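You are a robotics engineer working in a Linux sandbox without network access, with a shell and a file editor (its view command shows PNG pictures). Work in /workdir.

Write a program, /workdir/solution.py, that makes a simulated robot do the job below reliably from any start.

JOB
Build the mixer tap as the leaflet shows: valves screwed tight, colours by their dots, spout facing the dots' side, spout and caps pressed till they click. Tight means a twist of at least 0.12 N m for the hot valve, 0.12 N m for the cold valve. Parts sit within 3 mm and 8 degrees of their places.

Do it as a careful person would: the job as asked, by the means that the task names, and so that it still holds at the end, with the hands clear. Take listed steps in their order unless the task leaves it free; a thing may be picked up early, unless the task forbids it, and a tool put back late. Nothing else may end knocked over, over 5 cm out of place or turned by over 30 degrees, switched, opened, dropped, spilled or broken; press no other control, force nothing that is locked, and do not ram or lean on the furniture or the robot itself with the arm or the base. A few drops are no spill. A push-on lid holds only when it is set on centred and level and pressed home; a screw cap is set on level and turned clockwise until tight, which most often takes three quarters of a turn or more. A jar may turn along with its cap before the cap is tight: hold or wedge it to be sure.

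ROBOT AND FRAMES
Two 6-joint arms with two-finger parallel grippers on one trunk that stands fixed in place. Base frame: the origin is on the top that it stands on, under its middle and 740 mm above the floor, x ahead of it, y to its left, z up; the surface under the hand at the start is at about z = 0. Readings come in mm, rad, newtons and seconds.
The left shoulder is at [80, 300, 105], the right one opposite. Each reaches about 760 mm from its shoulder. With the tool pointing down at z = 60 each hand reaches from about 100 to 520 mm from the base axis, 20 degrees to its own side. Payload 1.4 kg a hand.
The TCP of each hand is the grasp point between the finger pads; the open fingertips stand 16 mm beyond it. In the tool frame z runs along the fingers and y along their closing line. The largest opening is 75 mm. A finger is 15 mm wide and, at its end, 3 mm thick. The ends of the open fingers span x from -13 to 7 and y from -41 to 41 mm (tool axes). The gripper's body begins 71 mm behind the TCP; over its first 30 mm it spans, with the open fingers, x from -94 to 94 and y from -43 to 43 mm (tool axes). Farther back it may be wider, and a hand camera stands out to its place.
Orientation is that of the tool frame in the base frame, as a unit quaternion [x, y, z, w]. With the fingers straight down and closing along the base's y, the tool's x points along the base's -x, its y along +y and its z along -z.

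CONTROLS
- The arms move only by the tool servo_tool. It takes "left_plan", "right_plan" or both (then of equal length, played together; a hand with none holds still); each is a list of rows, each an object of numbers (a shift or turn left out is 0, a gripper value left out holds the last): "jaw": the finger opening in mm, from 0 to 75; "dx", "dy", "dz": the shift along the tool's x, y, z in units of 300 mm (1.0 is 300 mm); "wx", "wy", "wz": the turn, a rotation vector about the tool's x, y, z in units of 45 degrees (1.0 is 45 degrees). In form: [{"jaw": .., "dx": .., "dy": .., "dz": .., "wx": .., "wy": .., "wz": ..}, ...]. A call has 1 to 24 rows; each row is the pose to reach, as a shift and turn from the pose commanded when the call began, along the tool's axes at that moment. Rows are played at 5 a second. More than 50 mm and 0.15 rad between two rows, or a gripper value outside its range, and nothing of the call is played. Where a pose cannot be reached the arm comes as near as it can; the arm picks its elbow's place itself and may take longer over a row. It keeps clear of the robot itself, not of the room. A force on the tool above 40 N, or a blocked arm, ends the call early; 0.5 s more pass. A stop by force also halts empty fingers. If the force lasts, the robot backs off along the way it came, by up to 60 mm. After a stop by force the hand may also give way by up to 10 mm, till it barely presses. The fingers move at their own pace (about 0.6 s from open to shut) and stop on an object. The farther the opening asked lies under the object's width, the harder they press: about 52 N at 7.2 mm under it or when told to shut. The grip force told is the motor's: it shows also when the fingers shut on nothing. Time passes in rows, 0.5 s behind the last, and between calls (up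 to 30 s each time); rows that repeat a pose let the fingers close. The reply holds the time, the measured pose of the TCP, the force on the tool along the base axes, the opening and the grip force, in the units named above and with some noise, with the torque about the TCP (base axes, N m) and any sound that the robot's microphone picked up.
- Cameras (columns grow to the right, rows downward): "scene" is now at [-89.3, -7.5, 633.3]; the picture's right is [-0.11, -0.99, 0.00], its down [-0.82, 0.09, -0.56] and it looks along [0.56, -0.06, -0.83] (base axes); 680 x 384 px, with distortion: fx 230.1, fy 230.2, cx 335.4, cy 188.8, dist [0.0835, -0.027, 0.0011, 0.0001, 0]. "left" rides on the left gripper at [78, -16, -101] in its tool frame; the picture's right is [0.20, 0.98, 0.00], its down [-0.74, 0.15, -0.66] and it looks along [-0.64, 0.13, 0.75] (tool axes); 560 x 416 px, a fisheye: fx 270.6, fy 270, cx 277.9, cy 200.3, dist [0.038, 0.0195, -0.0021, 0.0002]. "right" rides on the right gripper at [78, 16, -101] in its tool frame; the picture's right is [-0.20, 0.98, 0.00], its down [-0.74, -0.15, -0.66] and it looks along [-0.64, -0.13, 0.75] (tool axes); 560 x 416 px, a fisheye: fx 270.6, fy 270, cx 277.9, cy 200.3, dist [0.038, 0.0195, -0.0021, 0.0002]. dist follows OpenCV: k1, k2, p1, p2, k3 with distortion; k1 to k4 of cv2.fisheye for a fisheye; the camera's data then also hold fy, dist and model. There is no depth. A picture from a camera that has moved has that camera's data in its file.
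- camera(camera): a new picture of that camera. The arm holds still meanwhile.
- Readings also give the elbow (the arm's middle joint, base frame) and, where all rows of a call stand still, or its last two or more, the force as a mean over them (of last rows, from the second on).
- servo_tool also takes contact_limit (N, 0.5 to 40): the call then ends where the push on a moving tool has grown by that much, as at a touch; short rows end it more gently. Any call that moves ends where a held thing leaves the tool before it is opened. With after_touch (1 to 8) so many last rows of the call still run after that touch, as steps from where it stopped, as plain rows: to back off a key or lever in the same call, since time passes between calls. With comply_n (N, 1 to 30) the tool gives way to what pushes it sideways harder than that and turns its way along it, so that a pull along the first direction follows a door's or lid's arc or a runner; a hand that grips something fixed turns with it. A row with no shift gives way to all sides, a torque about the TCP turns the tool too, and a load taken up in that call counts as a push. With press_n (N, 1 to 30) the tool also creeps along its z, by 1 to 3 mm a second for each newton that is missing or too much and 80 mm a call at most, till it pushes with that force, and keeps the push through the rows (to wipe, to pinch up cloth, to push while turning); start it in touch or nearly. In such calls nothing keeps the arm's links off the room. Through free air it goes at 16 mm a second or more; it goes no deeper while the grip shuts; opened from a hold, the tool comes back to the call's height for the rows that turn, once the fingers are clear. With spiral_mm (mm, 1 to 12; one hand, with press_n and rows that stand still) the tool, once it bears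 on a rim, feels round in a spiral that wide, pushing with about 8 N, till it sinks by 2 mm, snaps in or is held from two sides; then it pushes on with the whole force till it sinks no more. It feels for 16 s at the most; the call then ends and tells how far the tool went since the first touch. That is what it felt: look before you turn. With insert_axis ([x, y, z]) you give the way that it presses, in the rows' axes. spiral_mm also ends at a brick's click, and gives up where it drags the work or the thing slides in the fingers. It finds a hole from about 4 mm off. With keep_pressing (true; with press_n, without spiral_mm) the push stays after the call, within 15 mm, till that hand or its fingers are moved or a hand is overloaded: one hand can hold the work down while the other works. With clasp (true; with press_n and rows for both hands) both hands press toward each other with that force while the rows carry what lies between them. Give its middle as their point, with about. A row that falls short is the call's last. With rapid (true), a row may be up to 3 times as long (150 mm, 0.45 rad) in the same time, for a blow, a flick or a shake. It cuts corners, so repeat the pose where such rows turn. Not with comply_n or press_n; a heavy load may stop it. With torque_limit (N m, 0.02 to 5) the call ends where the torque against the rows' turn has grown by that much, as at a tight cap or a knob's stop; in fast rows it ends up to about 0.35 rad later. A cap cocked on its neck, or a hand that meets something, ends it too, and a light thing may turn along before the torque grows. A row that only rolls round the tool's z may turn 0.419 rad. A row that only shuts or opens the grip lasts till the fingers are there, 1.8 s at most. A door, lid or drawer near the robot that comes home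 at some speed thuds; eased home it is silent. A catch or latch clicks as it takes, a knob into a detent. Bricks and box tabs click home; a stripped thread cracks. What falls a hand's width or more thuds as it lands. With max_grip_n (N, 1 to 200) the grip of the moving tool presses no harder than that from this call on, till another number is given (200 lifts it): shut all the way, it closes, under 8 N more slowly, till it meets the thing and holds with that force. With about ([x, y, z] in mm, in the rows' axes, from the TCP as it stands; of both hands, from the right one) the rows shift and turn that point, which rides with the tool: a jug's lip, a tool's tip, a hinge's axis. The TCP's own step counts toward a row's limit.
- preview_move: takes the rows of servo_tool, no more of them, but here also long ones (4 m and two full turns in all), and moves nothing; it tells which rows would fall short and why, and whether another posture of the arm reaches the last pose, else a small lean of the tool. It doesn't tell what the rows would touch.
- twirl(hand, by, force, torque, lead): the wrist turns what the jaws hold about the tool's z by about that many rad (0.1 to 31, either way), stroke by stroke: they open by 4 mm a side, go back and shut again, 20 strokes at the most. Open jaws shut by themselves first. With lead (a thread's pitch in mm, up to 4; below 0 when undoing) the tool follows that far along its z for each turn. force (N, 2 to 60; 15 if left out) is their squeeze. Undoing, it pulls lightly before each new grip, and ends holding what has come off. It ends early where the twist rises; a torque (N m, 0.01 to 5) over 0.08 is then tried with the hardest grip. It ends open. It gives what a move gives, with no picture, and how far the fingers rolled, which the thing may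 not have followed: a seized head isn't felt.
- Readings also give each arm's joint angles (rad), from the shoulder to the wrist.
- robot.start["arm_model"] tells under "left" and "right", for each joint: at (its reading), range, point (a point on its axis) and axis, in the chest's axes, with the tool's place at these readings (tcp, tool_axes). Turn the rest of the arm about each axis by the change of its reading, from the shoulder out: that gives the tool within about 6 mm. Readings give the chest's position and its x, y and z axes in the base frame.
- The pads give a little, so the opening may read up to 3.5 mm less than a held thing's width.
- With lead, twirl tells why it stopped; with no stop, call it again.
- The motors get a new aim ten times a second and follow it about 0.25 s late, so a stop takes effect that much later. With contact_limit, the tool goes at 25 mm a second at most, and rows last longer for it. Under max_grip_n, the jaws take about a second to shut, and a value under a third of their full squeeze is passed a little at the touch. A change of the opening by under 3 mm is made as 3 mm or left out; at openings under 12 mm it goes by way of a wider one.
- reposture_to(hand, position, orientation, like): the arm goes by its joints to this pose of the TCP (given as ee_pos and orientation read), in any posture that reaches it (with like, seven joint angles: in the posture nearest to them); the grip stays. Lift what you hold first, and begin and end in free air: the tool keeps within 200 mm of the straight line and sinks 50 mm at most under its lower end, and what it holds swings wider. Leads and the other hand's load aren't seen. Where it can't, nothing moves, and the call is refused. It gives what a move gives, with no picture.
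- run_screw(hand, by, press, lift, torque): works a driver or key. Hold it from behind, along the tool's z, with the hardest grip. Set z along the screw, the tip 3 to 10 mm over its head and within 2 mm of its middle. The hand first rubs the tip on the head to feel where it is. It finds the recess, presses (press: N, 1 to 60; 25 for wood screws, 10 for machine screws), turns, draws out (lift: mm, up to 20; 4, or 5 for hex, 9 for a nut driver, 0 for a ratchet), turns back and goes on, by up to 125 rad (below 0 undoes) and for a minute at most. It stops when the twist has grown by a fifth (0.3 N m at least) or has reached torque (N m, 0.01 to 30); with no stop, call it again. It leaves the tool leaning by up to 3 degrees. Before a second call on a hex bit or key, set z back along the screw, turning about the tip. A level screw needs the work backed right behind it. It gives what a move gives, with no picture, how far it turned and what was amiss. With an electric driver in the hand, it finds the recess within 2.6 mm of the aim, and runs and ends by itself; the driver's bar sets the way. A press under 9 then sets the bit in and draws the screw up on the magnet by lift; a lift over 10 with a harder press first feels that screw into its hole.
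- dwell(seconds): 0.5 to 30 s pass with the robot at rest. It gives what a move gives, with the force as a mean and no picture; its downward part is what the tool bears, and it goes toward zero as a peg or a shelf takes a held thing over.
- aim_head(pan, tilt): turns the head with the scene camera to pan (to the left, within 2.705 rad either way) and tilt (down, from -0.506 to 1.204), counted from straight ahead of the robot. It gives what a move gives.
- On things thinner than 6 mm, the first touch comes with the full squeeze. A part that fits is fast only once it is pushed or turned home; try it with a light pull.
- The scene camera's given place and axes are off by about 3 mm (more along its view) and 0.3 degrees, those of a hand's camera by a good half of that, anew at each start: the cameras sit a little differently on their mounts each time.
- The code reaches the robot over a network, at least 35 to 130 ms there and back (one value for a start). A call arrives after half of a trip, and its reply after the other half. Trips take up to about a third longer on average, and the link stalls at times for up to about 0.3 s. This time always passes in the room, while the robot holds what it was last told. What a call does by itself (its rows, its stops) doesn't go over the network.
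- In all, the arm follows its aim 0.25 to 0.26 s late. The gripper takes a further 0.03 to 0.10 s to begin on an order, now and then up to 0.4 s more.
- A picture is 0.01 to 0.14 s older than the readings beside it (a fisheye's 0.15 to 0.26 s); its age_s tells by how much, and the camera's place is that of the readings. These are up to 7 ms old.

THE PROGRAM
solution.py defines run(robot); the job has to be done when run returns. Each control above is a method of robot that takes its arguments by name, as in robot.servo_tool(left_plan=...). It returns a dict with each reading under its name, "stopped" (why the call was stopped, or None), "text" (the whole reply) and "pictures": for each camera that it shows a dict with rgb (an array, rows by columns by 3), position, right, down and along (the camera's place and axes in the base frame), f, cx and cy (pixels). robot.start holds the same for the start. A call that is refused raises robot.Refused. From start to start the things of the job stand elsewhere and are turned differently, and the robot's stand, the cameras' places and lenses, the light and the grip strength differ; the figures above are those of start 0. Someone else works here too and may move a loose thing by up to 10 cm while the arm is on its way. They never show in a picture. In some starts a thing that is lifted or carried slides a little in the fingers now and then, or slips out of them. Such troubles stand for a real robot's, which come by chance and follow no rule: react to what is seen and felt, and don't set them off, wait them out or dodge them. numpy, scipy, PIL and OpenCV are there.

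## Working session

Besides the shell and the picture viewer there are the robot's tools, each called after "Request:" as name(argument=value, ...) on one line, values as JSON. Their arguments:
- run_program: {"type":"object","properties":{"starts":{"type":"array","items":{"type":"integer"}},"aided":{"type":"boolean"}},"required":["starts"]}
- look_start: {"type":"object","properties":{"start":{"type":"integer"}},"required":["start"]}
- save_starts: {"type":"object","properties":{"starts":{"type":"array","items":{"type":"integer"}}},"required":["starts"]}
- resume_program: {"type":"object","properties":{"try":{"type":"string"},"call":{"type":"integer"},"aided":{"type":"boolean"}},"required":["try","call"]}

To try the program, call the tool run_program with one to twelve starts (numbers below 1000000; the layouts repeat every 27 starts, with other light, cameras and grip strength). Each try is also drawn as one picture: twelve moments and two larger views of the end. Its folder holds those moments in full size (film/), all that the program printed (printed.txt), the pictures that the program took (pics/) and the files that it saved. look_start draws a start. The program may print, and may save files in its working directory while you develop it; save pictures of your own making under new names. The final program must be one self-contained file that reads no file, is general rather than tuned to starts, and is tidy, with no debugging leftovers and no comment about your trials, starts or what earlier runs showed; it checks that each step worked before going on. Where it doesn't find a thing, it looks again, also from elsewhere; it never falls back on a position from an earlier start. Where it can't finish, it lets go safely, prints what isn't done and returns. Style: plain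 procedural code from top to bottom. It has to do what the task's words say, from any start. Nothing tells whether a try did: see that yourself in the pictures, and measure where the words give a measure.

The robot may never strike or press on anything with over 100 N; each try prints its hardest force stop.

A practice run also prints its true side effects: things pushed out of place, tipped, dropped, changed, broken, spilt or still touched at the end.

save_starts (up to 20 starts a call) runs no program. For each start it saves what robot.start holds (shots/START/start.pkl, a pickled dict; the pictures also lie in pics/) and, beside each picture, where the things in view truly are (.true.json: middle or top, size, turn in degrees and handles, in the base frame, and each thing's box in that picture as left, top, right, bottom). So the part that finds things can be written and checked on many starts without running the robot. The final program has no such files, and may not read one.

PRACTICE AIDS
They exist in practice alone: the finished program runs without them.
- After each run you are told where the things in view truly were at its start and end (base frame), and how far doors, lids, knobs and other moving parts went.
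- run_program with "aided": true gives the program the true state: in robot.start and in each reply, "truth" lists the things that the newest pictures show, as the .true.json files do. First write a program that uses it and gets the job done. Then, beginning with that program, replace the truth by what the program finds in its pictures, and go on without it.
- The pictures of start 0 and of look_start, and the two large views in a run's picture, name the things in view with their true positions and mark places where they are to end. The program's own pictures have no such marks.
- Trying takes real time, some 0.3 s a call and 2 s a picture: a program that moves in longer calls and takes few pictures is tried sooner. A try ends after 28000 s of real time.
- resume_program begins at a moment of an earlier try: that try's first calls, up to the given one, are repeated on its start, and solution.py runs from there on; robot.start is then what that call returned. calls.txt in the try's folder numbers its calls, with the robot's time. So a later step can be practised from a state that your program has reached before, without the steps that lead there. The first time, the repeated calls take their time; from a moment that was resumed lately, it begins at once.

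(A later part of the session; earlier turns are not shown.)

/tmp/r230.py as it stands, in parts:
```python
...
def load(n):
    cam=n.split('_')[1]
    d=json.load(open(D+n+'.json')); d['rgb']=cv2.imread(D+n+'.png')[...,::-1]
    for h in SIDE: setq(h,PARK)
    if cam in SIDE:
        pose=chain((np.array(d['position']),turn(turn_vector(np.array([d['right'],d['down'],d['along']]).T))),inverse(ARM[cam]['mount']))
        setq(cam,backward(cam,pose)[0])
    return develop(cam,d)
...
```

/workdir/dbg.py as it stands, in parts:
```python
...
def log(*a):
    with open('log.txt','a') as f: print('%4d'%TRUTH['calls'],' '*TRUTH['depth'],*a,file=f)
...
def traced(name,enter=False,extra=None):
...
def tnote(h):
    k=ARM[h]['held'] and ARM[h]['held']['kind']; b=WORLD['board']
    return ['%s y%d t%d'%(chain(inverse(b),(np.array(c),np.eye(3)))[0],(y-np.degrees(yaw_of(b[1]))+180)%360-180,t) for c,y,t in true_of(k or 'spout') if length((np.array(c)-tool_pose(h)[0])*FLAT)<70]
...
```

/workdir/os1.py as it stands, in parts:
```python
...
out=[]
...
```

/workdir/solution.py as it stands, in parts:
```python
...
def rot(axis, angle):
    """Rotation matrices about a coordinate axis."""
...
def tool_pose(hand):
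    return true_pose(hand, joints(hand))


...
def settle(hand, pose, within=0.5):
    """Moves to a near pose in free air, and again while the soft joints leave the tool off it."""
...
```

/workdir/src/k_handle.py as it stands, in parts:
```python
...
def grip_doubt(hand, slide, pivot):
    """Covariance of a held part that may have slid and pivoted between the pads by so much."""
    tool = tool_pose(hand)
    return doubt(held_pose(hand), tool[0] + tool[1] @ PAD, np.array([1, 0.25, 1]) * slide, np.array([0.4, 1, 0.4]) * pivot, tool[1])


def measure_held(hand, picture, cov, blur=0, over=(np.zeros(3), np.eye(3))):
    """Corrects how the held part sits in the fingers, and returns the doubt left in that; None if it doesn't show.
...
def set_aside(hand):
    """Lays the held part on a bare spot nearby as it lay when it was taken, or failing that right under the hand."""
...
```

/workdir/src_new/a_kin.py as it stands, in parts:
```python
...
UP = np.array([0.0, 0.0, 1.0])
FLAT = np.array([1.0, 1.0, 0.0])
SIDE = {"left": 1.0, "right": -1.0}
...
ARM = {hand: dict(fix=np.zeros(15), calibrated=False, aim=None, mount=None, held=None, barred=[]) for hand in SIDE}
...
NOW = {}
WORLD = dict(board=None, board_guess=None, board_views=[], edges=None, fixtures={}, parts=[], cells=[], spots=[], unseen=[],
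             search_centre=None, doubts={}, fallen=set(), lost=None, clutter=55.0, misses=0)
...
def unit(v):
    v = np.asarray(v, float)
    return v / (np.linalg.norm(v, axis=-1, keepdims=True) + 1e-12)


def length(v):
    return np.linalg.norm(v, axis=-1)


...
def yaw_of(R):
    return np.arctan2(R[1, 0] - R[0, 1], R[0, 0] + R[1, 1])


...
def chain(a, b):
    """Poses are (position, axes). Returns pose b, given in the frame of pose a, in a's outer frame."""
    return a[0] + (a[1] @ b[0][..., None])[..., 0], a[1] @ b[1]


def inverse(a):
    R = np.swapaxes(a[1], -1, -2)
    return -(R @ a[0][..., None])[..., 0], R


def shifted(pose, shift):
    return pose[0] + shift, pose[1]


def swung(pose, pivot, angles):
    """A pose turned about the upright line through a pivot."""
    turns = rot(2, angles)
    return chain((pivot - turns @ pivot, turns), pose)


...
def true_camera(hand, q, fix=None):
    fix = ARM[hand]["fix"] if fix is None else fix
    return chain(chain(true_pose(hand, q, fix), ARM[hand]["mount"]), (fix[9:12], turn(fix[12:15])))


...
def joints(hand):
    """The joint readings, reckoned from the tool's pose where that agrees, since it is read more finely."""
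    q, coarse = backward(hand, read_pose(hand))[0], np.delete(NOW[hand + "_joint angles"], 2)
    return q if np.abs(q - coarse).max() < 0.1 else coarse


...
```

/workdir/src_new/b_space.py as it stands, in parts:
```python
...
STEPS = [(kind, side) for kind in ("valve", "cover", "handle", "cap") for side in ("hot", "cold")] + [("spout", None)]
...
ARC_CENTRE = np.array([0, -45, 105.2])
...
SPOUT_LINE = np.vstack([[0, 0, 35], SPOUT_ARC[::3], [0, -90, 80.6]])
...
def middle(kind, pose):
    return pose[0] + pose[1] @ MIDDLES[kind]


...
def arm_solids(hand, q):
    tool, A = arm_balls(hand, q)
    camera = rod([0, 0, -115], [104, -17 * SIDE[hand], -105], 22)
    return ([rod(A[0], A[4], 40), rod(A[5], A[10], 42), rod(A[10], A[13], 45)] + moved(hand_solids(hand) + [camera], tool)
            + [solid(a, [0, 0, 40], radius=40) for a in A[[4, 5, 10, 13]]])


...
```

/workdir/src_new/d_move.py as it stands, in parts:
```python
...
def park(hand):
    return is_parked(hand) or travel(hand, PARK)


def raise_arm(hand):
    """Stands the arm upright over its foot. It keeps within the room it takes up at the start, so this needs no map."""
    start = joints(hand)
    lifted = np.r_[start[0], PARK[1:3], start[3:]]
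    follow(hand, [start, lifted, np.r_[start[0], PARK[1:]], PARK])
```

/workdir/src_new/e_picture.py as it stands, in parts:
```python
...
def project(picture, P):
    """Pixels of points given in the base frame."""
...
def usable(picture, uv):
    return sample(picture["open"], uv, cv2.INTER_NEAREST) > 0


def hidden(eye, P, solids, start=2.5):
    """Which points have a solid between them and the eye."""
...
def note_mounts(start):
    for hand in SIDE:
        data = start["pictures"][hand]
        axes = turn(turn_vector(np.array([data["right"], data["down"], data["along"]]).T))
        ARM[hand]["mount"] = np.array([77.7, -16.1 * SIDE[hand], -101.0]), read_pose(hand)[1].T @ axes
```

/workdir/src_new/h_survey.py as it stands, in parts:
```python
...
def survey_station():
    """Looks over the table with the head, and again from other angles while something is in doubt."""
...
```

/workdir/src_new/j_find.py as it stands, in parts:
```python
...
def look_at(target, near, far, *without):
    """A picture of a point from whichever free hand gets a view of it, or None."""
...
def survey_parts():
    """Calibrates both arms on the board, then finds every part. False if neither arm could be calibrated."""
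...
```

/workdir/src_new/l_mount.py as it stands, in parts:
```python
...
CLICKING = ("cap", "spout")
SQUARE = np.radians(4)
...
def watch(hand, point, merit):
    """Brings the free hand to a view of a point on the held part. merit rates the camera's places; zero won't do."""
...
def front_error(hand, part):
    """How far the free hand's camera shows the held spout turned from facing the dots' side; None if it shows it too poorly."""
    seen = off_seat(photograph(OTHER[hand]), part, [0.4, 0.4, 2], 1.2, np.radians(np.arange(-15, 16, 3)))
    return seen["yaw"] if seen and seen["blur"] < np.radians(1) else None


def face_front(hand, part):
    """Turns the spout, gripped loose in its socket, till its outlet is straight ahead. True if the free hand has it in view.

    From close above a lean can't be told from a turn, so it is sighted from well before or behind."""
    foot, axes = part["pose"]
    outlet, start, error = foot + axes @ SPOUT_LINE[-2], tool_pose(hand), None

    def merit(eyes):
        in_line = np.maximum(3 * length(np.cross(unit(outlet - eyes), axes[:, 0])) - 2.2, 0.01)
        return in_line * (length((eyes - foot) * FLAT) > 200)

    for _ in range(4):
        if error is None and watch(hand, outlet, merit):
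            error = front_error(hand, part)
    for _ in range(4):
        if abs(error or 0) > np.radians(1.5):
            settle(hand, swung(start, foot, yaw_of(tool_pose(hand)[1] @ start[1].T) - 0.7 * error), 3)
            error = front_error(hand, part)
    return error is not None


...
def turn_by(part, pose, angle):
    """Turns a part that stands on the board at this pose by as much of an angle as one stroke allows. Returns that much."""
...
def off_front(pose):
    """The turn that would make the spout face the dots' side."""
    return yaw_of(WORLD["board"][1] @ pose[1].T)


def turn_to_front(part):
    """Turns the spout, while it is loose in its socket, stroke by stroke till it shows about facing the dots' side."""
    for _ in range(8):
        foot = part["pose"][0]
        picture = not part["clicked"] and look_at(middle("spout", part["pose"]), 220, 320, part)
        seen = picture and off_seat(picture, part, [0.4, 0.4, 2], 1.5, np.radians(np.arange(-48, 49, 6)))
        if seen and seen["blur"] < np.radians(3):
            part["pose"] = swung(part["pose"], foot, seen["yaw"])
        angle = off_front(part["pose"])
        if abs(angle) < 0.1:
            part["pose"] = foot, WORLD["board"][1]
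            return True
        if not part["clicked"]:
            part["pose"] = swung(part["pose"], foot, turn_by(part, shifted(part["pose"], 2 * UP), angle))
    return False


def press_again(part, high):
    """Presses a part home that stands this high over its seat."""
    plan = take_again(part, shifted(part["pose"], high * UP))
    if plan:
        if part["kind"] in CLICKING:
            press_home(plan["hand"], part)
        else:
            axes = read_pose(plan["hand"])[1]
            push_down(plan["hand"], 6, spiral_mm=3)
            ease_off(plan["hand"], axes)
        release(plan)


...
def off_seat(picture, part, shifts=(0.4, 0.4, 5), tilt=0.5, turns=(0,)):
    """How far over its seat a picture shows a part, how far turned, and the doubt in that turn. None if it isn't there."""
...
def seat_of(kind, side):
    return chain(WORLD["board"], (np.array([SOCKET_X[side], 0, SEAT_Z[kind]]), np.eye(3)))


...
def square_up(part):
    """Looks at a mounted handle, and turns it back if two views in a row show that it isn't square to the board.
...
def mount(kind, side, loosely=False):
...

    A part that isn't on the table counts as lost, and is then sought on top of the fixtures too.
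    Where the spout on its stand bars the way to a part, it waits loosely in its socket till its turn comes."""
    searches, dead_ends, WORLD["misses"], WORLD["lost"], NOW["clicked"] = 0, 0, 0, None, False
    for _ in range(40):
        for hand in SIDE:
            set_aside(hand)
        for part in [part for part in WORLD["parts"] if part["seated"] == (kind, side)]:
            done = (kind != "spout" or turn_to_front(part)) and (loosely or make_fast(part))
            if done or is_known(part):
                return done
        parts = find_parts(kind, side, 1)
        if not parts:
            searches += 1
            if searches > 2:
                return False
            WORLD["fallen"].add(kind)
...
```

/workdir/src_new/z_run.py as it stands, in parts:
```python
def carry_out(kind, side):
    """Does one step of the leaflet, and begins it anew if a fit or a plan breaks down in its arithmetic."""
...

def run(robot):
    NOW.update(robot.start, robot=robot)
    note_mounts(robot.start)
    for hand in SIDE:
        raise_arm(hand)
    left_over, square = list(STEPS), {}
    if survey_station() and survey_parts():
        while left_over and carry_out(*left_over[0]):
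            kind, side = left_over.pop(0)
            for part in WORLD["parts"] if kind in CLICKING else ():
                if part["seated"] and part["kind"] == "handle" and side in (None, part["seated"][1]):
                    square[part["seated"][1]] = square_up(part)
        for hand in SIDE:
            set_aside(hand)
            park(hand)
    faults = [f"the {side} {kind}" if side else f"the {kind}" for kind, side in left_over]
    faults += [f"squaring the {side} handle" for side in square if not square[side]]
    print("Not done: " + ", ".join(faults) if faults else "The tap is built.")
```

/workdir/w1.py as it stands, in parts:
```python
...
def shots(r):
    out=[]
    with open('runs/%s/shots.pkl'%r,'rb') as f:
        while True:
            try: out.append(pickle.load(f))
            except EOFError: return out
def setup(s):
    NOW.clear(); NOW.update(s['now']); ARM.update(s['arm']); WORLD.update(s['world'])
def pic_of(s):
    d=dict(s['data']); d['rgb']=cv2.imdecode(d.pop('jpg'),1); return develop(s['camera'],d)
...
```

```bash
cd /workdir; export OMP_NUM_THREADS=1 OPENBLAS_NUM_THREADS=1; cat > w9.py <<'E'
from w1 import *
cv2.setNumThreads(1)
from multiprocessing import Pool
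def one(r):
    S=pickle.load(open(r,'rb')); out=[]
    F=[s for s in S if s['tag'].endswith('feed') and s['camera']!=s['hand']]
    if not F: return []
    s=F[-1]; T=[t for t in s['now']['truth'] if t['name']=='spout']
    if not T or T[0]['centre'][2]>130: return []
    setup(s); h=s['hand']; pic=pic_of(s); b=WORLD['board']
    part=dict(kind='spout',side=None,pose=seat_of('spout',None))
    f=off_seat(pic, part, [0.4, 0.4, 2], 1.2, np.radians(np.arange(-15, 16, 3)))
    true=(T[0]['yaw']-np.degrees(yaw_of(b[1]))+180)%360-180
    outlet=part['pose'][0]+b[1]@SPOUT_LINE[-2]
    vis=usable(pic,project(pic,outlet[None]))[0] and not hidden(pic['eye'],outlet[None],pic['solids'],12)[0]
    return [(s['run'],chain(inverse(b),(pic['eye'],np.eye(3)))[0].round(),bool(vis),round(true,1),T[0]['tilt'],f and round(np.degrees(f['yaw'])-true,1),f and round(np.degrees(f['blur']),2))]
if __name__=='__main__':
    with Pool(2) as p: A=sum(p.map(one,sorted(glob.glob('/tmp/sps/*.pkl'))[-70:],1),[])
    for a in sorted(A,key=lambda a:(a[2],a[6] or 9)): print(*a)
E
time timeout 300 python3 w9.py
```

```text
077_start153 [  30. -129.  179.] False -0.1 1 1.0 0.11
075_start145 [  31. -132.  192.] False -0.1 0 0.4 0.12
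076_start155 [  33. -126.  166.] False -0.4 1 0.9 0.14
078_start163 [  46. -129.  167.] False 0.2 0 0.6 0.14
075_start132 [ -26. -128.  248.] False -0.7 0 0.5 0.16
074_start135 [  84. -182.  222.] False -0.3 0 0.6 0.18
080_start183 [  37. -131.  197.] False -1.2 1 -0.8 0.22
076_start158 [-79.  74. 252.] False -1.3 1 1.3 0.25
075_start140 [-114. -147.  252.] False -0.1 0 -0.7 0.33
074_start136 [-126. -172.  205.] False 1.2 0 -1.0 0.37
075_start139 [179. -91. 266.] False -1.0 1 -0.0 0.72
081_start185 [-109.  -82.  236.] False -0.3 1 -1.6 1.22
080_start178 [-173.  -93.  222.] False -0.9 4 -9.3 1.43
076_start159 [198. -41. 267.] False -90.6 0 80.1 2.18
080_start174 [-281. -115.  116.] False -0.9 0 8.3 2.83
076_start154 [-114.    3.  168.] False -9.9 3 25.0 4.86
075_start147 [-153.  199.  154.] False 0.3 0 8.7 5.0
080_start181 [-86.  42. 202.] False 0.2 2 -3.2 5.0
076_start160 [  24. -153.  156.] True -1.0 0 0.9 0.1
081_start195 [  20. -137.  179.] True -0.1 1 0.5 0.1
078_start161 [  37. -172.  188.] True 0.0 0 0.1 0.11
078_start167 [  35. -148.  173.] True -0.2 1 0.5 0.11
081_start192 [  33. -118.  180.] True -0.4 0 0.7 0.12
081_start194 [  24. -150.  184.] True -0.1 0 0.3 0.12
074_start138 [ -19. -133.  243.] True -0.3 1 0.4 0.13
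075_start148 [  44. -129.  199.] True -0.2 1 0.5 0.13
080_start176 [  40. -121.  185.] True -0.0 0 0.6 0.13
074_start131 [ -9.  -9. 293.] True 0.2 0 0.3 0.14
076_start142 [ -20. -132.  252.] True -0.1 1 0.6 0.14
076_start151 [ -39. -186.  204.] True 1.0 1 -0.3 0.14
078_start164 [  39. -177.  184.] True 0.0 1 -0.1 0.14
078_start171 [  40. -164.  227.] True -0.0 0 -0.1 0.14
080_start177 [  21. -190.  197.] True -0.3 1 -0.3 0.14
081_start191 [  48. -178.  216.] True 0.0 1 0.2 0.14
081_start193 [  23. -162.  210.] True -0.9 0 0.7 0.14
074_start129 [  42. -142.  212.] True -0.2 1 0.3 0.15
074_start134 [  49. -131.  193.] True -0.0 1 0.7 0.15
074_start137 [  26. -169.  206.] True 0.0 1 0.1 0.16
075_start144 [  49. -186.  215.] True -0.1 1 0.3 0.16
075_start141 [  65. -212.  224.] True -0.1 0 0.4 0.17
081_start189 [  49. -195.  245.] True -0.3 0 -0.0 0.17
074_start128 [  73. -195.  188.] True -1.2 1 0.8 0.18
074_start130 [  72. -195.  260.] True 0.0 0 0.1 0.18
075_start146 [  58. -193.  266.] True -0.3 1 0.2 0.18
076_start153 [   8. -157.  139.] True -0.1 1 -15.7 0.18
080_start173 [  75. -190.  224.] True -0.3 1 0.5 0.18
076_start157 [  74. -220.  266.] True -0.0 0 0.2 0.19
080_start184 [  20. -160.  200.] True 0.0 1 0.5 0.19
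081_start186 [  12. -140.  192.] True -0.3 0 0.0 0.19
081_start196 [ -19. -120.  240.] True -0.1 0 0.4 0.19
080_start180 [  36. -137.  190.] True -0.2 1 -0.6 0.2
075_start149 [  59. -216.  280.] True 0.0 0 0.4 0.21
076_start150 [  48. -237.  261.] True -1.2 1 1.1 0.21
081_start187 [  75. -233.  264.] True -0.1 0 0.5 0.21
081_start190 [  23. -173.  195.] True 0.3 0 -0.6 0.21
078_start169 [  91. -218.  279.] True -0.1 1 0.4 0.23
081_start188 [  51. -250.  239.] True 0.1 0 0.7 0.26
076_start152 [  89. -231.  268.] True 1.1 1 0.1 0.27
078_start165 [-143. -177.  231.] True 0.7 0 -1.2 0.28
080_start182 [-128. -111.  232.] True -0.3 0 -0.5 0.3
074_start133 [  97. -259.  232.] True -0.2 1 0.6 0.31
076_start156 [  35. -237.  271.] True -0.3 0 0.1 0.32
080_start179 [-170. -160.  256.] True 0.2 1 -1.1 0.32
080_start175 [-161. -159.  307.] True 0.9 1 -1.4 0.34
078_start172 [-131. -161.  215.] True -0.1 2 -1.0 0.35
078_start166 [ 149. -114.  219.] True -0.1 0 0.6 0.42
078_start162 [-193. -152.  256.] True -0.4 0 0.2 0.45
075_start143 [-339. -164.  179.] True -1.2 1 -1.3 0.96
078_start170 [-338. -164.  161.] True -0.9 1 -0.7 0.97
real	1m4.:00s
user	2m6.980s
sys	0m0.433s
```

```bash
cd /workdir; export OMP_NUM_THREADS=1 OPENBLAS_NUM_THREADS=1; cat > w10.py <<'E'
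from w1 import *
import off
for r,c in(('080_start181',687),('081_start185',623),('076_start154',745),('074_start127',746)):
    S=shots(r); s=[x for x in S if x['call']==c][0]; setup(s); pic=pic_of([x for x in S if x['camera']=='left'][-1]); setup(s)
    if r=='076_start154':
        s=[x for x in S if x['call']==712][0]; setup(s)
    for h in SIDE:
        if ARM[h]['held']: ARM[h]['held']=[p for p in WORLD['parts'] if p['pose'] is None][0]
    b=WORLD['board']; foot=b[0]+43*UP; axes=b[1]; outlet=foot+axes@SPOUT_LINE[-2]
    def tr(h,q,j):
        eye,R=true_camera(h,q); p=dict(pic,eye=eye,axes=R); P=foot+np.vstack([[0,0,25],SPOUT_LINE])@axes.T
        print('   ',((eye-b[0])@axes).round(),usable(p,project(p,P))*1*~hidden(eye,P,arm_solids('right',joints('right')),12),'%.2f'%length(np.cross(unit(outlet - eye), axes[:, 0]))); return True
    off.travel=tr
    for name,point in(('arc',foot+axes@ARC_CENTRE),('mid',middle('spout',(foot,axes))),('foot',foot+20*UP),('front',foot+axes@[0,-45,20])):
        for away in(150,):
            def merit(eyes):
                in_line = np.maximum(3 * length(np.cross(unit(outlet - eyes), axes[:, 0])) - 2.2, 0.01)
                return in_line * (length((eyes - foot) * FLAT) > away)
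            print(r,name,away); [watch('right',point,merit) for _ in range(4)]
E
time python3 w10.py
```

```text
080_start181 arc 150
    [ -75. -161.  267.] [1 1 1 1 1 1 1 1 1 1] 0.88
    [ -85. -152.  268.] [1 1 1 1 1 1 1 1 1 1] 0.85
    [-113. -131.  299.] [1 1 1 1 1 1 1 1 1 1] 0.81
    [ -63. -141.  272.] [1 1 1 1 1 1 1 1 0 0] 0.90
080_start181 mid 150
    [ -81. -179.  256.] [1 1 1 1 1 1 1 1 1 1] 0.87
    [ -70. -151.  245.] [1 1 1 1 1 1 1 1 1 1] 0.85
    [ -44. -173.  256.] [1 1 1 1 1 1 1 1 1 0] 0.95
    [ -80. -188.  281.] [1 1 1 1 1 1 1 1 1 1] 0.90
080_start181 foot 150
    [ -53. -164.  241.] [1 1 1 1 1 1 1 1 1 0] 0.91
    [-129.  -81.  327.] [1 1 1 1 1 1 1 1 1 1] 0.81
    [ -85. -148.  240.] [1 1 1 1 1 1 1 1 1 1] 0.79
    [-170. -161.  182.] [1 1 1 1 1 1 1 1 1 1] 0.42
080_start181 front 150
    [ -94. -130.  234.] [1 1 0 0 1 1 1 1 1 1] 0.71
    [-119. -141.  197.] [1 1 1 1 1 1 1 0 1 1] 0.51
    [-165.  -43.  238.] [1 1 1 1 1 1 1 1 1 1] 0.52
    [-128. -138.  212.] [1 1 0 0 1 1 1 1 1 1] 0.53
081_start185 arc 150
    [ -85. -156.  253.] [1 1 1 1 1 1 1 1 1 0] 0.82
    [ -85. -168.  213.] [1 1 1 1 1 1 1 1 1 0] 0.76
    [ -74. -190.  258.] [1 1 1 1 1 1 1 1 1 1] 0.89
    [ -68. -138.  260.] [1 1 1 1 1 1 1 1 0 0] 0.87
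081_start185 mid 150
    [ -77. -183.  295.] [1 1 1 1 1 1 1 1 1 1] 0.91
    [ -61. -161.  260.] [1 1 1 1 1 1 1 1 1 0] 0.91
    [ -72. -172.  240.] [1 1 1 1 1 1 1 1 1 1] 0.86
    [ -45. -182.  247.] [1 1 1 1 1 1 1 1 1 1] 0.95
081_start185 foot 150
    [-126. -200.  265.] [1 1 1 1 1 1 1 1 1 1] 0.79
    [ -98. -175.  294.] [1 1 1 0 0 1 1 1 1 1] 0.86
    [ -90. -208.  274.] [1 1 1 1 1 1 1 1 1 1] 0.89
    [  -9. -188.  251.] [1 1 0 1 1 1 1 1 1 1] 1.00
081_start185 front 150
    [ -84. -199.  228.] [1 1 1 1 1 1 1 1 1 1] 0.85
    [ -80. -148.  236.] [1 1 1 1 1 1 1 1 1 1] 0.80
    [ -82. -189.  242.] [1 1 0 0 0 0 1 1 1 1] 0.86
    [ -70. -194.  286.] [1 1 1 0 0 1 1 1 1 1] 0.93
076_start154 arc 150
    [ -28. -150.  245.] [1 1 0 1 1 1 1 1 0 0] 0.97
    [-112. -127.  241.] [1 1 0 1 1 1 1 1 1 1] 0.66
    [-109. -117.  214.] [1 1 0 1 1 1 1 1 0 0] 0.55
076_start154 mid 150
    [-128. -115.  310.] [1 1 1 1 1 1 1 1 1 1] 0.79
    [-114. -105.  211.] [1 1 0 1 1 1 1 1 0 0] 0.49
    [-106. -132.  299.] [1 1 1 1 1 1 1 1 1 1] 0.83
    [-126. -150.  214.] [1 1 0 1 1 1 1 1 1 1] 0.58
076_start154 foot 150
    [-165.   -4.  290.] [1 1 0 0 0 0 0 1 1 1] 0.71
    [-137.  -96.  336.] [1 1 1 1 1 1 1 1 1 1] 0.81
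    [ -97. -166.  282.] [1 1 0 1 1 1 1 1 1 1] 0.84
    [-141.  -59.  329.] [1 1 1 1 1 1 1 1 1 1] 0.79
076_start154 front 150
    [-162.  -73.  229.] [1 1 0 0 1 1 1 1 1 1] 0.46
    [-162. -104.  212.] [1 1 0 1 1 1 1 1 1 1] 0.38
    [-117. -119.  241.] [1 1 0 1 1 1 0 0 1 1] 0.64
    [-119. -166.  217.] [1 1 0 1 1 1 0 1 1 1] 0.65
074_start127 arc 150
    [ -49. -194.  246.] [1 1 1 1 1 1 1 1 1 1] 0.95
    [ -75. -178.  277.] [1 1 1 1 1 1 1 1 1 1] 0.90
    [ -76. -136.  247.] [1 1 1 1 1 1 1 1 0 0] 0.82
    [ -65. -182.  231.] [1 1 1 1 1 1 1 1 0 0] 0.88
074_start127 mid 150
    [ -71. -144.  289.] [1 1 1 1 1 1 1 1 1 0] 0.91
    [-108. -140.  282.] [1 1 0 0 0 1 1 1 1 1] 0.80
    [ -93. -132.  233.] [1 1 1 1 1 1 1 1 1 1] 0.71
    [ -85. -170.  274.] [1 1 1 1 1 1 1 1 1 1] 0.87
074_start127 foot 150
    [ -97. -117.  254.] [1 1 1 1 1 1 1 0 0 0] 0.75
    [-149.  -63.  160.] [1 1 1 1 1 1 0 0 0 1] 0.19
    [-151. -189.  123.] [1 1 1 1 1 1 0 0 1 1] 0.56
    [ -69. -139.  244.] [1 1 1 1 1 1 1 1 0 0] 0.84
074_start127 front 150
    [-110. -168.  210.] [1 1 1 1 1 1 1 1 1 1] 0.67
    [ -71. -196.  255.] [1 1 1 0 0 1 1 1 1 1] 0.90
    [-103. -162.  220.] [1 1 1 1 1 1 1 1 1 1] 0.70
real	0m10.732s
user	0m10.466s
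sys	0m0.260s
```

```bash
cd /workdir; export OMP_NUM_THREADS=1 OPENBLAS_NUM_THREADS=1; cat > w11.py <<'E'
from w1 import *
import off
cv2.setNumThreads(1)
from multiprocessing import Pool
_refine=refine; F=[]
def rf(*a):
    f=_refine(*a); F.append(f); return f
off.refine=rf
def one(r):
    S=pickle.load(open(r,'rb')); out=[]
    for s in [s for s in S if s['tag'].endswith('pick_up')][:1]+[s for s in S if s['tag'].endswith('feed') and s['camera']==s['hand']][-1:]:
        T=[t for t in s['now']['truth'] if t['name']=='spout']
        if not T or T[0]['tilt']>20: continue
        setup(s); h=s['hand']; pic=pic_of(s); F.clear()
        measure_held(h,pic,grip_doubt(h,2,3))
        err=lambda f:(np.degrees(yaw_of(f['pose'][1]))-T[0]['yaw']+180)%360-180
        fits=[F[0]]+F[4:12]
        good=max([f['merit'] for f in fits if f and abs(err(f))<3],default=-99); bad=max([(f['merit'],err(f)) for f in fits if f and abs(err(f))>4],default=(-99,0))
        out.append((s['run'],s['tag'][-4:],F[0] and round(F[0]['merit'],1),round(good,1),round(bad[0],1),round(bad[1],1)))
    return out
if __name__=='__main__':
    with Pool(2) as p: A=sum(p.map(one,sorted(glob.glob('/tmp/sps/*.pkl')),1),[])
    print(len(A))
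    for a in sorted(A,key=lambda a:(a[2] or -99)-a[4])[:24]: print(*a)
E
time timeout 300 python3 w11.py
```

```text
196
073_start120 feed None -99 6.3 -5.2
064_start109 k_up 25.8 35.7 36.2 -11.4
074_start129 feed 27.9 27.9 31.4 -8.5
078_start171 k_up 31.3 31.3 34.5 -14.0
078_start166 k_up 31.5 31.5 34.6 15.2
075_start139 k_up 42.0 42.0 43.4 16.3
078_start166 feed 32.0 32.0 33.4 -10.1
075_start139 feed 29.4 29.4 30.2 11.2
062_start97 k_up 36.5 44.2 37.3 -18.6
081_start193 k_up 36.6 36.6 37.4 -12.5
078_start172 k_up 37.1 37.1 37.4 -14.6
081_start193 feed 24.0 24.0 24.1 6.2
062_start92 k_up None -99 -99 0
074_start130 k_up None -99 -99 0
076_start154 k_up None -99 -99 0
076_start154 feed 34.2 43.1 34.2 -5.4
080_start174 k_up None -99 -99 0
062_start93 feed 5.9 5.9 5.4 4.5
076_start156 feed 25.6 25.6 25.0 -7.2
074_start134 feed 27.8 31.7 27.1 17.4
072_start109 k_up 31.1 31.1 29.9 4.2
075_start145 k_up 38.0 40.7 36.1 -13.6
073_start118 k_up 33.8 33.8 31.8 7.2
073_start124 k_up 32.4 44.6 29.9 -18.1
real	4m2.369s
user	7m58.475s
sys	0m0.701s
```

```bash
cd /workdir; rm -rf src_new; python3 - <<'E'
p='/workdir/src/l_mount.py'; s=open(p).read()
def rep(a,b):
    global s
    assert s.count(a)==1,a
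    s=s.replace(a,b)
rep('''    From close above a lean can't be told from a turn, so it is sighted from well before or behind."""''',
    '''    From close above a lean can't be told from a turn, so it is sighted from as far before or behind as the arm can get."""''')
rep('''    def merit(eyes):
        in_line = np.maximum(3 * length(np.cross(unit(outlet - eyes), axes[:, 0])) - 2.2, 0.01)
        return in_line * (length((eyes - foot) * FLAT) > 200)

    for _ in range(4):
        if error is None and watch(hand, outlet, merit):
            error = front_error(hand, part)
''','''    def in_line(eyes):
        return np.maximum(3 * length(np.cross(unit(outlet - eyes), axes[:, 0])) - 2.2, 0.01)

    for point, away in [(outlet, 200)] * 4 + [(middle("spout", part["pose"]), 150)] * 6:
        if error is None and watch(hand, point, lambda eyes: in_line(eyes) * (length((eyes - foot) * FLAT) > away)):
            error = front_error(hand, part)
''')
a=s.index('def turn_to_front(part):'); b=s.index('def press_again(')
s=s[:a]+'''def sight_spout(part):
    """Measures how the spout stands in its socket. Returns the turn that would make it face the dots' side."""
    picture = look_at(middle("spout", part["pose"]), 220, 320, part)
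    seen = picture and off_seat(picture, part, [0.4, 0.4, 2], 1.5, np.radians(np.arange(-48, 49, 6)))
    if seen and seen["blur"] < np.radians(3):
        part["pose"] = swung(part["pose"], part["pose"][0], seen["yaw"])
    return off_front(part["pose"])


def turn_to_front(part):
    """Turns the spout, while it is loose in its socket, stroke by stroke till it shows about facing the dots' side."""
    for _ in range(8):
        foot, angle = part["pose"][0], sight_spout(part)
        if abs(angle) < 0.1:
            part["pose"] = foot, WORLD["board"][1]
            return True
        part["pose"] = swung(part["pose"], foot, turn_by(part, shifted(part["pose"], 2 * UP), angle))
    return False


'''+s[b:]
rep('''done = (kind != "spout" or turn_to_front(part)) and''','''done = (kind != "spout" or part["clicked"] or turn_to_front(part)) and''')
open(p,'w').write(s)
p='/workdir/src/z_run.py'; s=open(p).read()
a=s.index('def run(robot):')
s=s[:a]+'''def check_turns(side):
    """Sees to the parts that a push on this side, or on the spout, may have turned. Tells of each whether it stands right."""
    right = {}
    for part in [part for part in WORLD["parts"] if part["seated"] and side in (None, part["seated"][1])]:
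        if part["kind"] == "handle":
            right[f"squaring the {part['seated'][1]} handle"] = square_up(part)
        if part["kind"] == "spout":
            right["turning the spout to the dots' side"] = any(abs(sight_spout(part)) < 2 * SQUARE for _ in range(3))
    return right


def run(robot):
    NOW.update(robot.start, robot=robot)
    note_mounts(robot.start)
    for hand in SIDE:
        raise_arm(hand)
    left_over, right = list(STEPS), {}
    if survey_station() and survey_parts():
        while left_over and carry_out(*left_over[0]):
            kind, side = left_over.pop(0)
            if kind in CLICKING:
                right.update(check_turns(side))
        for hand in SIDE:
            set_aside(hand)
            park(hand)
    faults = [f"the {side} {kind}" if side else f"the {kind}" for kind, side in left_over]
    faults += [name for name in right if not right[name]]
    print("Not done: " + ", ".join(faults) if faults else "The tap is built.")
'''
open(p,'w').write(s)
E
diff -r src_089 src; grep -n "def look_at" -A22 src/*.py | cut -d- -f3-; grep -n "clicked" src/*.py | cut -c1-170
```

```text
diff -r src_089/k_handle.py src/k_handle.py
53c53
<     def attempt(pivot, slack, reach, sunk=0):
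---
>     def attempt(pivot, slack, reach, sunk=0, twist=0):
55,56c55,58
<         start = shifted(chain(chain(tool, (PAD - spin @ PAD, spin)), part["in_hand"]), -sunk * UP)
<         return refine(picture, kind, part["side"], start, cov + grip_doubt(hand, *slack), blur, table_solids(), reach)
---
>         foot, axes = shifted(chain(chain(tool, (PAD - spin @ PAD, spin)), part["in_hand"]), -sunk * UP)
>         start = foot, axes @ rot(2, np.radians(twist))
>         looser = grip_doubt(hand, *slack) + doubt(start, foot, 0, [0, 0, 3 * (twist != 0)], axes)
>         return refine(picture, kind, part["side"], start, cov + looser, blur, table_solids(), reach)
61c63,64
<     fits = [best] + [dict(fit, merit=fit["merit"] - 4 * (kind == "handle")) for fit in pivoted if fit]
---
>     twisted = [attempt(0, (0, 0), 10, 0, twist) for twist in (-20, -15, -10, -5, 5, 10, 15, 20) if kind == "spout"]
>     fits = [best] + [dict(fit, merit=fit["merit"] - 4 * (kind == "handle")) for fit in pivoted + twisted if fit]
diff -r src_089/l_mount.py src/l_mount.py
168c168
<     From close above a lean can't be told from a turn, so it is sighted from well before or behind."""
---
>     From close above a lean can't be told from a turn, so it is sighted from as far before or behind as the arm can get."""
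172,174c172,173
<     def merit(eyes):
<         in_line = np.maximum(3 * length(np.cross(unit(outlet - eyes), axes[:, 0])) - 2.2, 0.01)
<         return in_line * (length((eyes - foot) * FLAT) > 200)
---
>     def in_line(eyes):
>         return np.maximum(3 * length(np.cross(unit(outlet - eyes), axes[:, 0])) - 2.2, 0.01)
176,177c175,176
<     for _ in range(4):
<         if error is None and watch(hand, outlet, merit):
---
>     for point, away in [(outlet, 200)] * 4 + [(middle("spout", part["pose"]), 150)] * 6:
>         if error is None and watch(hand, point, lambda eyes: in_line(eyes) * (length((eyes - foot) * FLAT) > away)):
258a258,266
> def sight_spout(part):
>     """Measures how the spout stands in its socket. Returns the turn that would make it face the dots' side."""
>     picture = look_at(middle("spout", part["pose"]), 220, 320, part)
>     seen = picture and off_seat(picture, part, [0.4, 0.4, 2], 1.5, np.radians(np.arange(-48, 49, 6)))
>     if seen and seen["blur"] < np.radians(3):
>         part["pose"] = swung(part["pose"], part["pose"][0], seen["yaw"])
>     return off_front(part["pose"])
> 
> 
262,267c270
<         foot = part["pose"][0]
<         picture = not part["clicked"] and look_at(middle("spout", part["pose"]), 220, 320, part)
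<         seen = picture and off_seat(picture, part, [0.4, 0.4, 2], 1.5, np.radians(np.arange(-48, 49, 6)))
<         if seen and seen["blur"] < np.radians(3):
<             part["pose"] = swung(part["pose"], foot, seen["yaw"])
<         angle = off_front(part["pose"])
---
>         foot, angle = part["pose"][0], sight_spout(part)
271,272c274
<         if not part["clicked"]:
<             part["pose"] = swung(part["pose"], foot, turn_by(part, shifted(part["pose"], 2 * UP), angle))
---
>         part["pose"] = swung(part["pose"], foot, turn_by(part, shifted(part["pose"], 2 * UP), angle))
484c486
<             done = (kind != "spout" or turn_to_front(part)) and (loosely or make_fast(part))
---
>             done = (kind != "spout" or part["clicked"] or turn_to_front(part)) and (loosely or make_fast(part))
diff -r src_089/z_run.py src/z_run.py
10a11,21
> def check_turns(side):
>     """Sees to the parts that a push on this side, or on the spout, may have turned. Tells of each whether it stands right."""
>     right = {}
>     for part in [part for part in WORLD["parts"] if part["seated"] and side in (None, part["seated"][1])]:
>         if part["kind"] == "handle":
>             right[f"squaring the {part['seated'][1]} handle"] = square_up(part)
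>         if part["kind"] == "spout":
>             right["turning the spout to the dots' side"] = any(abs(sight_spout(part)) < 2 * SQUARE for _ in range(3))
>     return right
> 
> 
16c27
<     left_over, square = list(STEPS), {}
---
>     left_over, right = list(STEPS), {}
20,22c31,32
<             for part in WORLD["parts"] if kind in CLICKING else ():
<                 if part["seated"] and part["kind"] == "handle" and side in (None, part["seated"][1]):
<                     square[part["seated"][1]] = square_up(part)
---
>             if kind in CLICKING:
>                 right.update(check_turns(side))
27c37
<     faults += [f"squaring the {side} handle" for side in square if not square[side]]
---
>     faults += [name for name in right if not right[name]]
src/j_find.py:234:def look_at(target, near, far, *without):
    """A picture of a point from whichever free hand gets a view of it, or None."""
    for hand in sorted(SIDE, key=lambda hand: length(target - arm_foot(hand))):
        if ARM[hand]["calibrated"] and not ARM[hand]["held"] and park(OTHER[hand]):
            q, score = view_options(hand, target, near, far, *without)
            if any(travel(hand, q[k], 75) for k in np.argsort(-score)[:2]):
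                return take_note(photograph(hand))
    return None


def inspect(part):
    """Looks at a part from close by, and forgets it if it isn't there."""
    target = middle(part["kind"], part["pose"])
    for near, far in ((150, 240), (200, CLOSE - 10)):
        part["range"] = 999
        look_at(target, near, far, part)
        if part["range"] < CLOSE or not is_known(part):
            return
    forget(part)


def search_again(centre):
    """Counts the whole table as unseen, to be searched outward from a point."""
src/d_move.py:12:    NOW["clicked"] = NOW.get("clicked") or "snap" in reply["text"] or "click" in reply["text"]
src/l_mount.py:138:        if NOW["clicked"]:
src/l_mount.py:189:    watched = part["kind"] == "spout" and not NOW["clicked"] and face_front(hand, part)
src/l_mount.py:193:        if NOW["clicked"] or length((read_pose(hand)[0] - start) / leeway) > 1 or not bear(hand, push, rot(2, twist) @ axes):
src/l_mount.py:196:        if watched and step % 2 and not NOW["clicked"]:
src/l_mount.py:330:                clicked=NOW["clicked"])
src/l_mount.py:419:    """Screws or presses a part down on its seat till it shows there and is tight or has clicked. False if it won't."""
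src/l_mount.py:420:    NOW["clicked"] = part["clicked"]
src/l_mount.py:424:        if part["kind"] in CLICKING and NOW["clicked"]:
src/l_mount.py:440:    part, NOW["clicked"] = ARM[hand]["held"], False
src/l_mount.py:448:            fed = NOW["clicked"]
src/l_mount.py:457:        part.update(seated=(kind, side), clicked=NOW["clicked"])
src/l_mount.py:481:    searches, dead_ends, WORLD["misses"], WORLD["lost"], NOW["clicked"] = 0, 0, 0, None, False
src/l_mount.py:486:            done = (kind != "spout" or part["clicked"] or turn_to_front(part)) and (loosely or make_fast(part))
```

```bash
cd /workdir; cat src/z_run.py > t_inj.py; cat >> t_inj.py <<'E'
traced('sight_spout',True); traced('front_error',extra=lambda h,p:tnote(h))
_lift=lift
def lift(hand,tool):
    p=ARM[hand]['held']; k=os.urandom(1)[0]%3
    if p['kind']=='spout' and k:
        a=(11,-11)[k-1]; log('INJECT in-hand',a); p['in_hand']=p['in_hand'][0],p['in_hand'][1]@rot(2,np.radians(a))
    return _lift(hand,tool)
_face_front=face_front
def face_front(hand,part):
    k=os.urandom(1)[0]%3
    if k:
        a=(8,-8)[k-1]; log('INJECT twist',a); settle(hand,swung(tool_pose(hand),part['pose'][0],np.radians(a)),3)
    return _face_front(hand,part)
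E
./mk.sh t_inj.py; tail -5 solution.py
```

```text
_run=run
def run(robot):
    try: _run(robot)
    except Exception: log(traceback.format_exc()); print(traceback.format_exc()[-600:])
    log('cpu',time.process_time())
```

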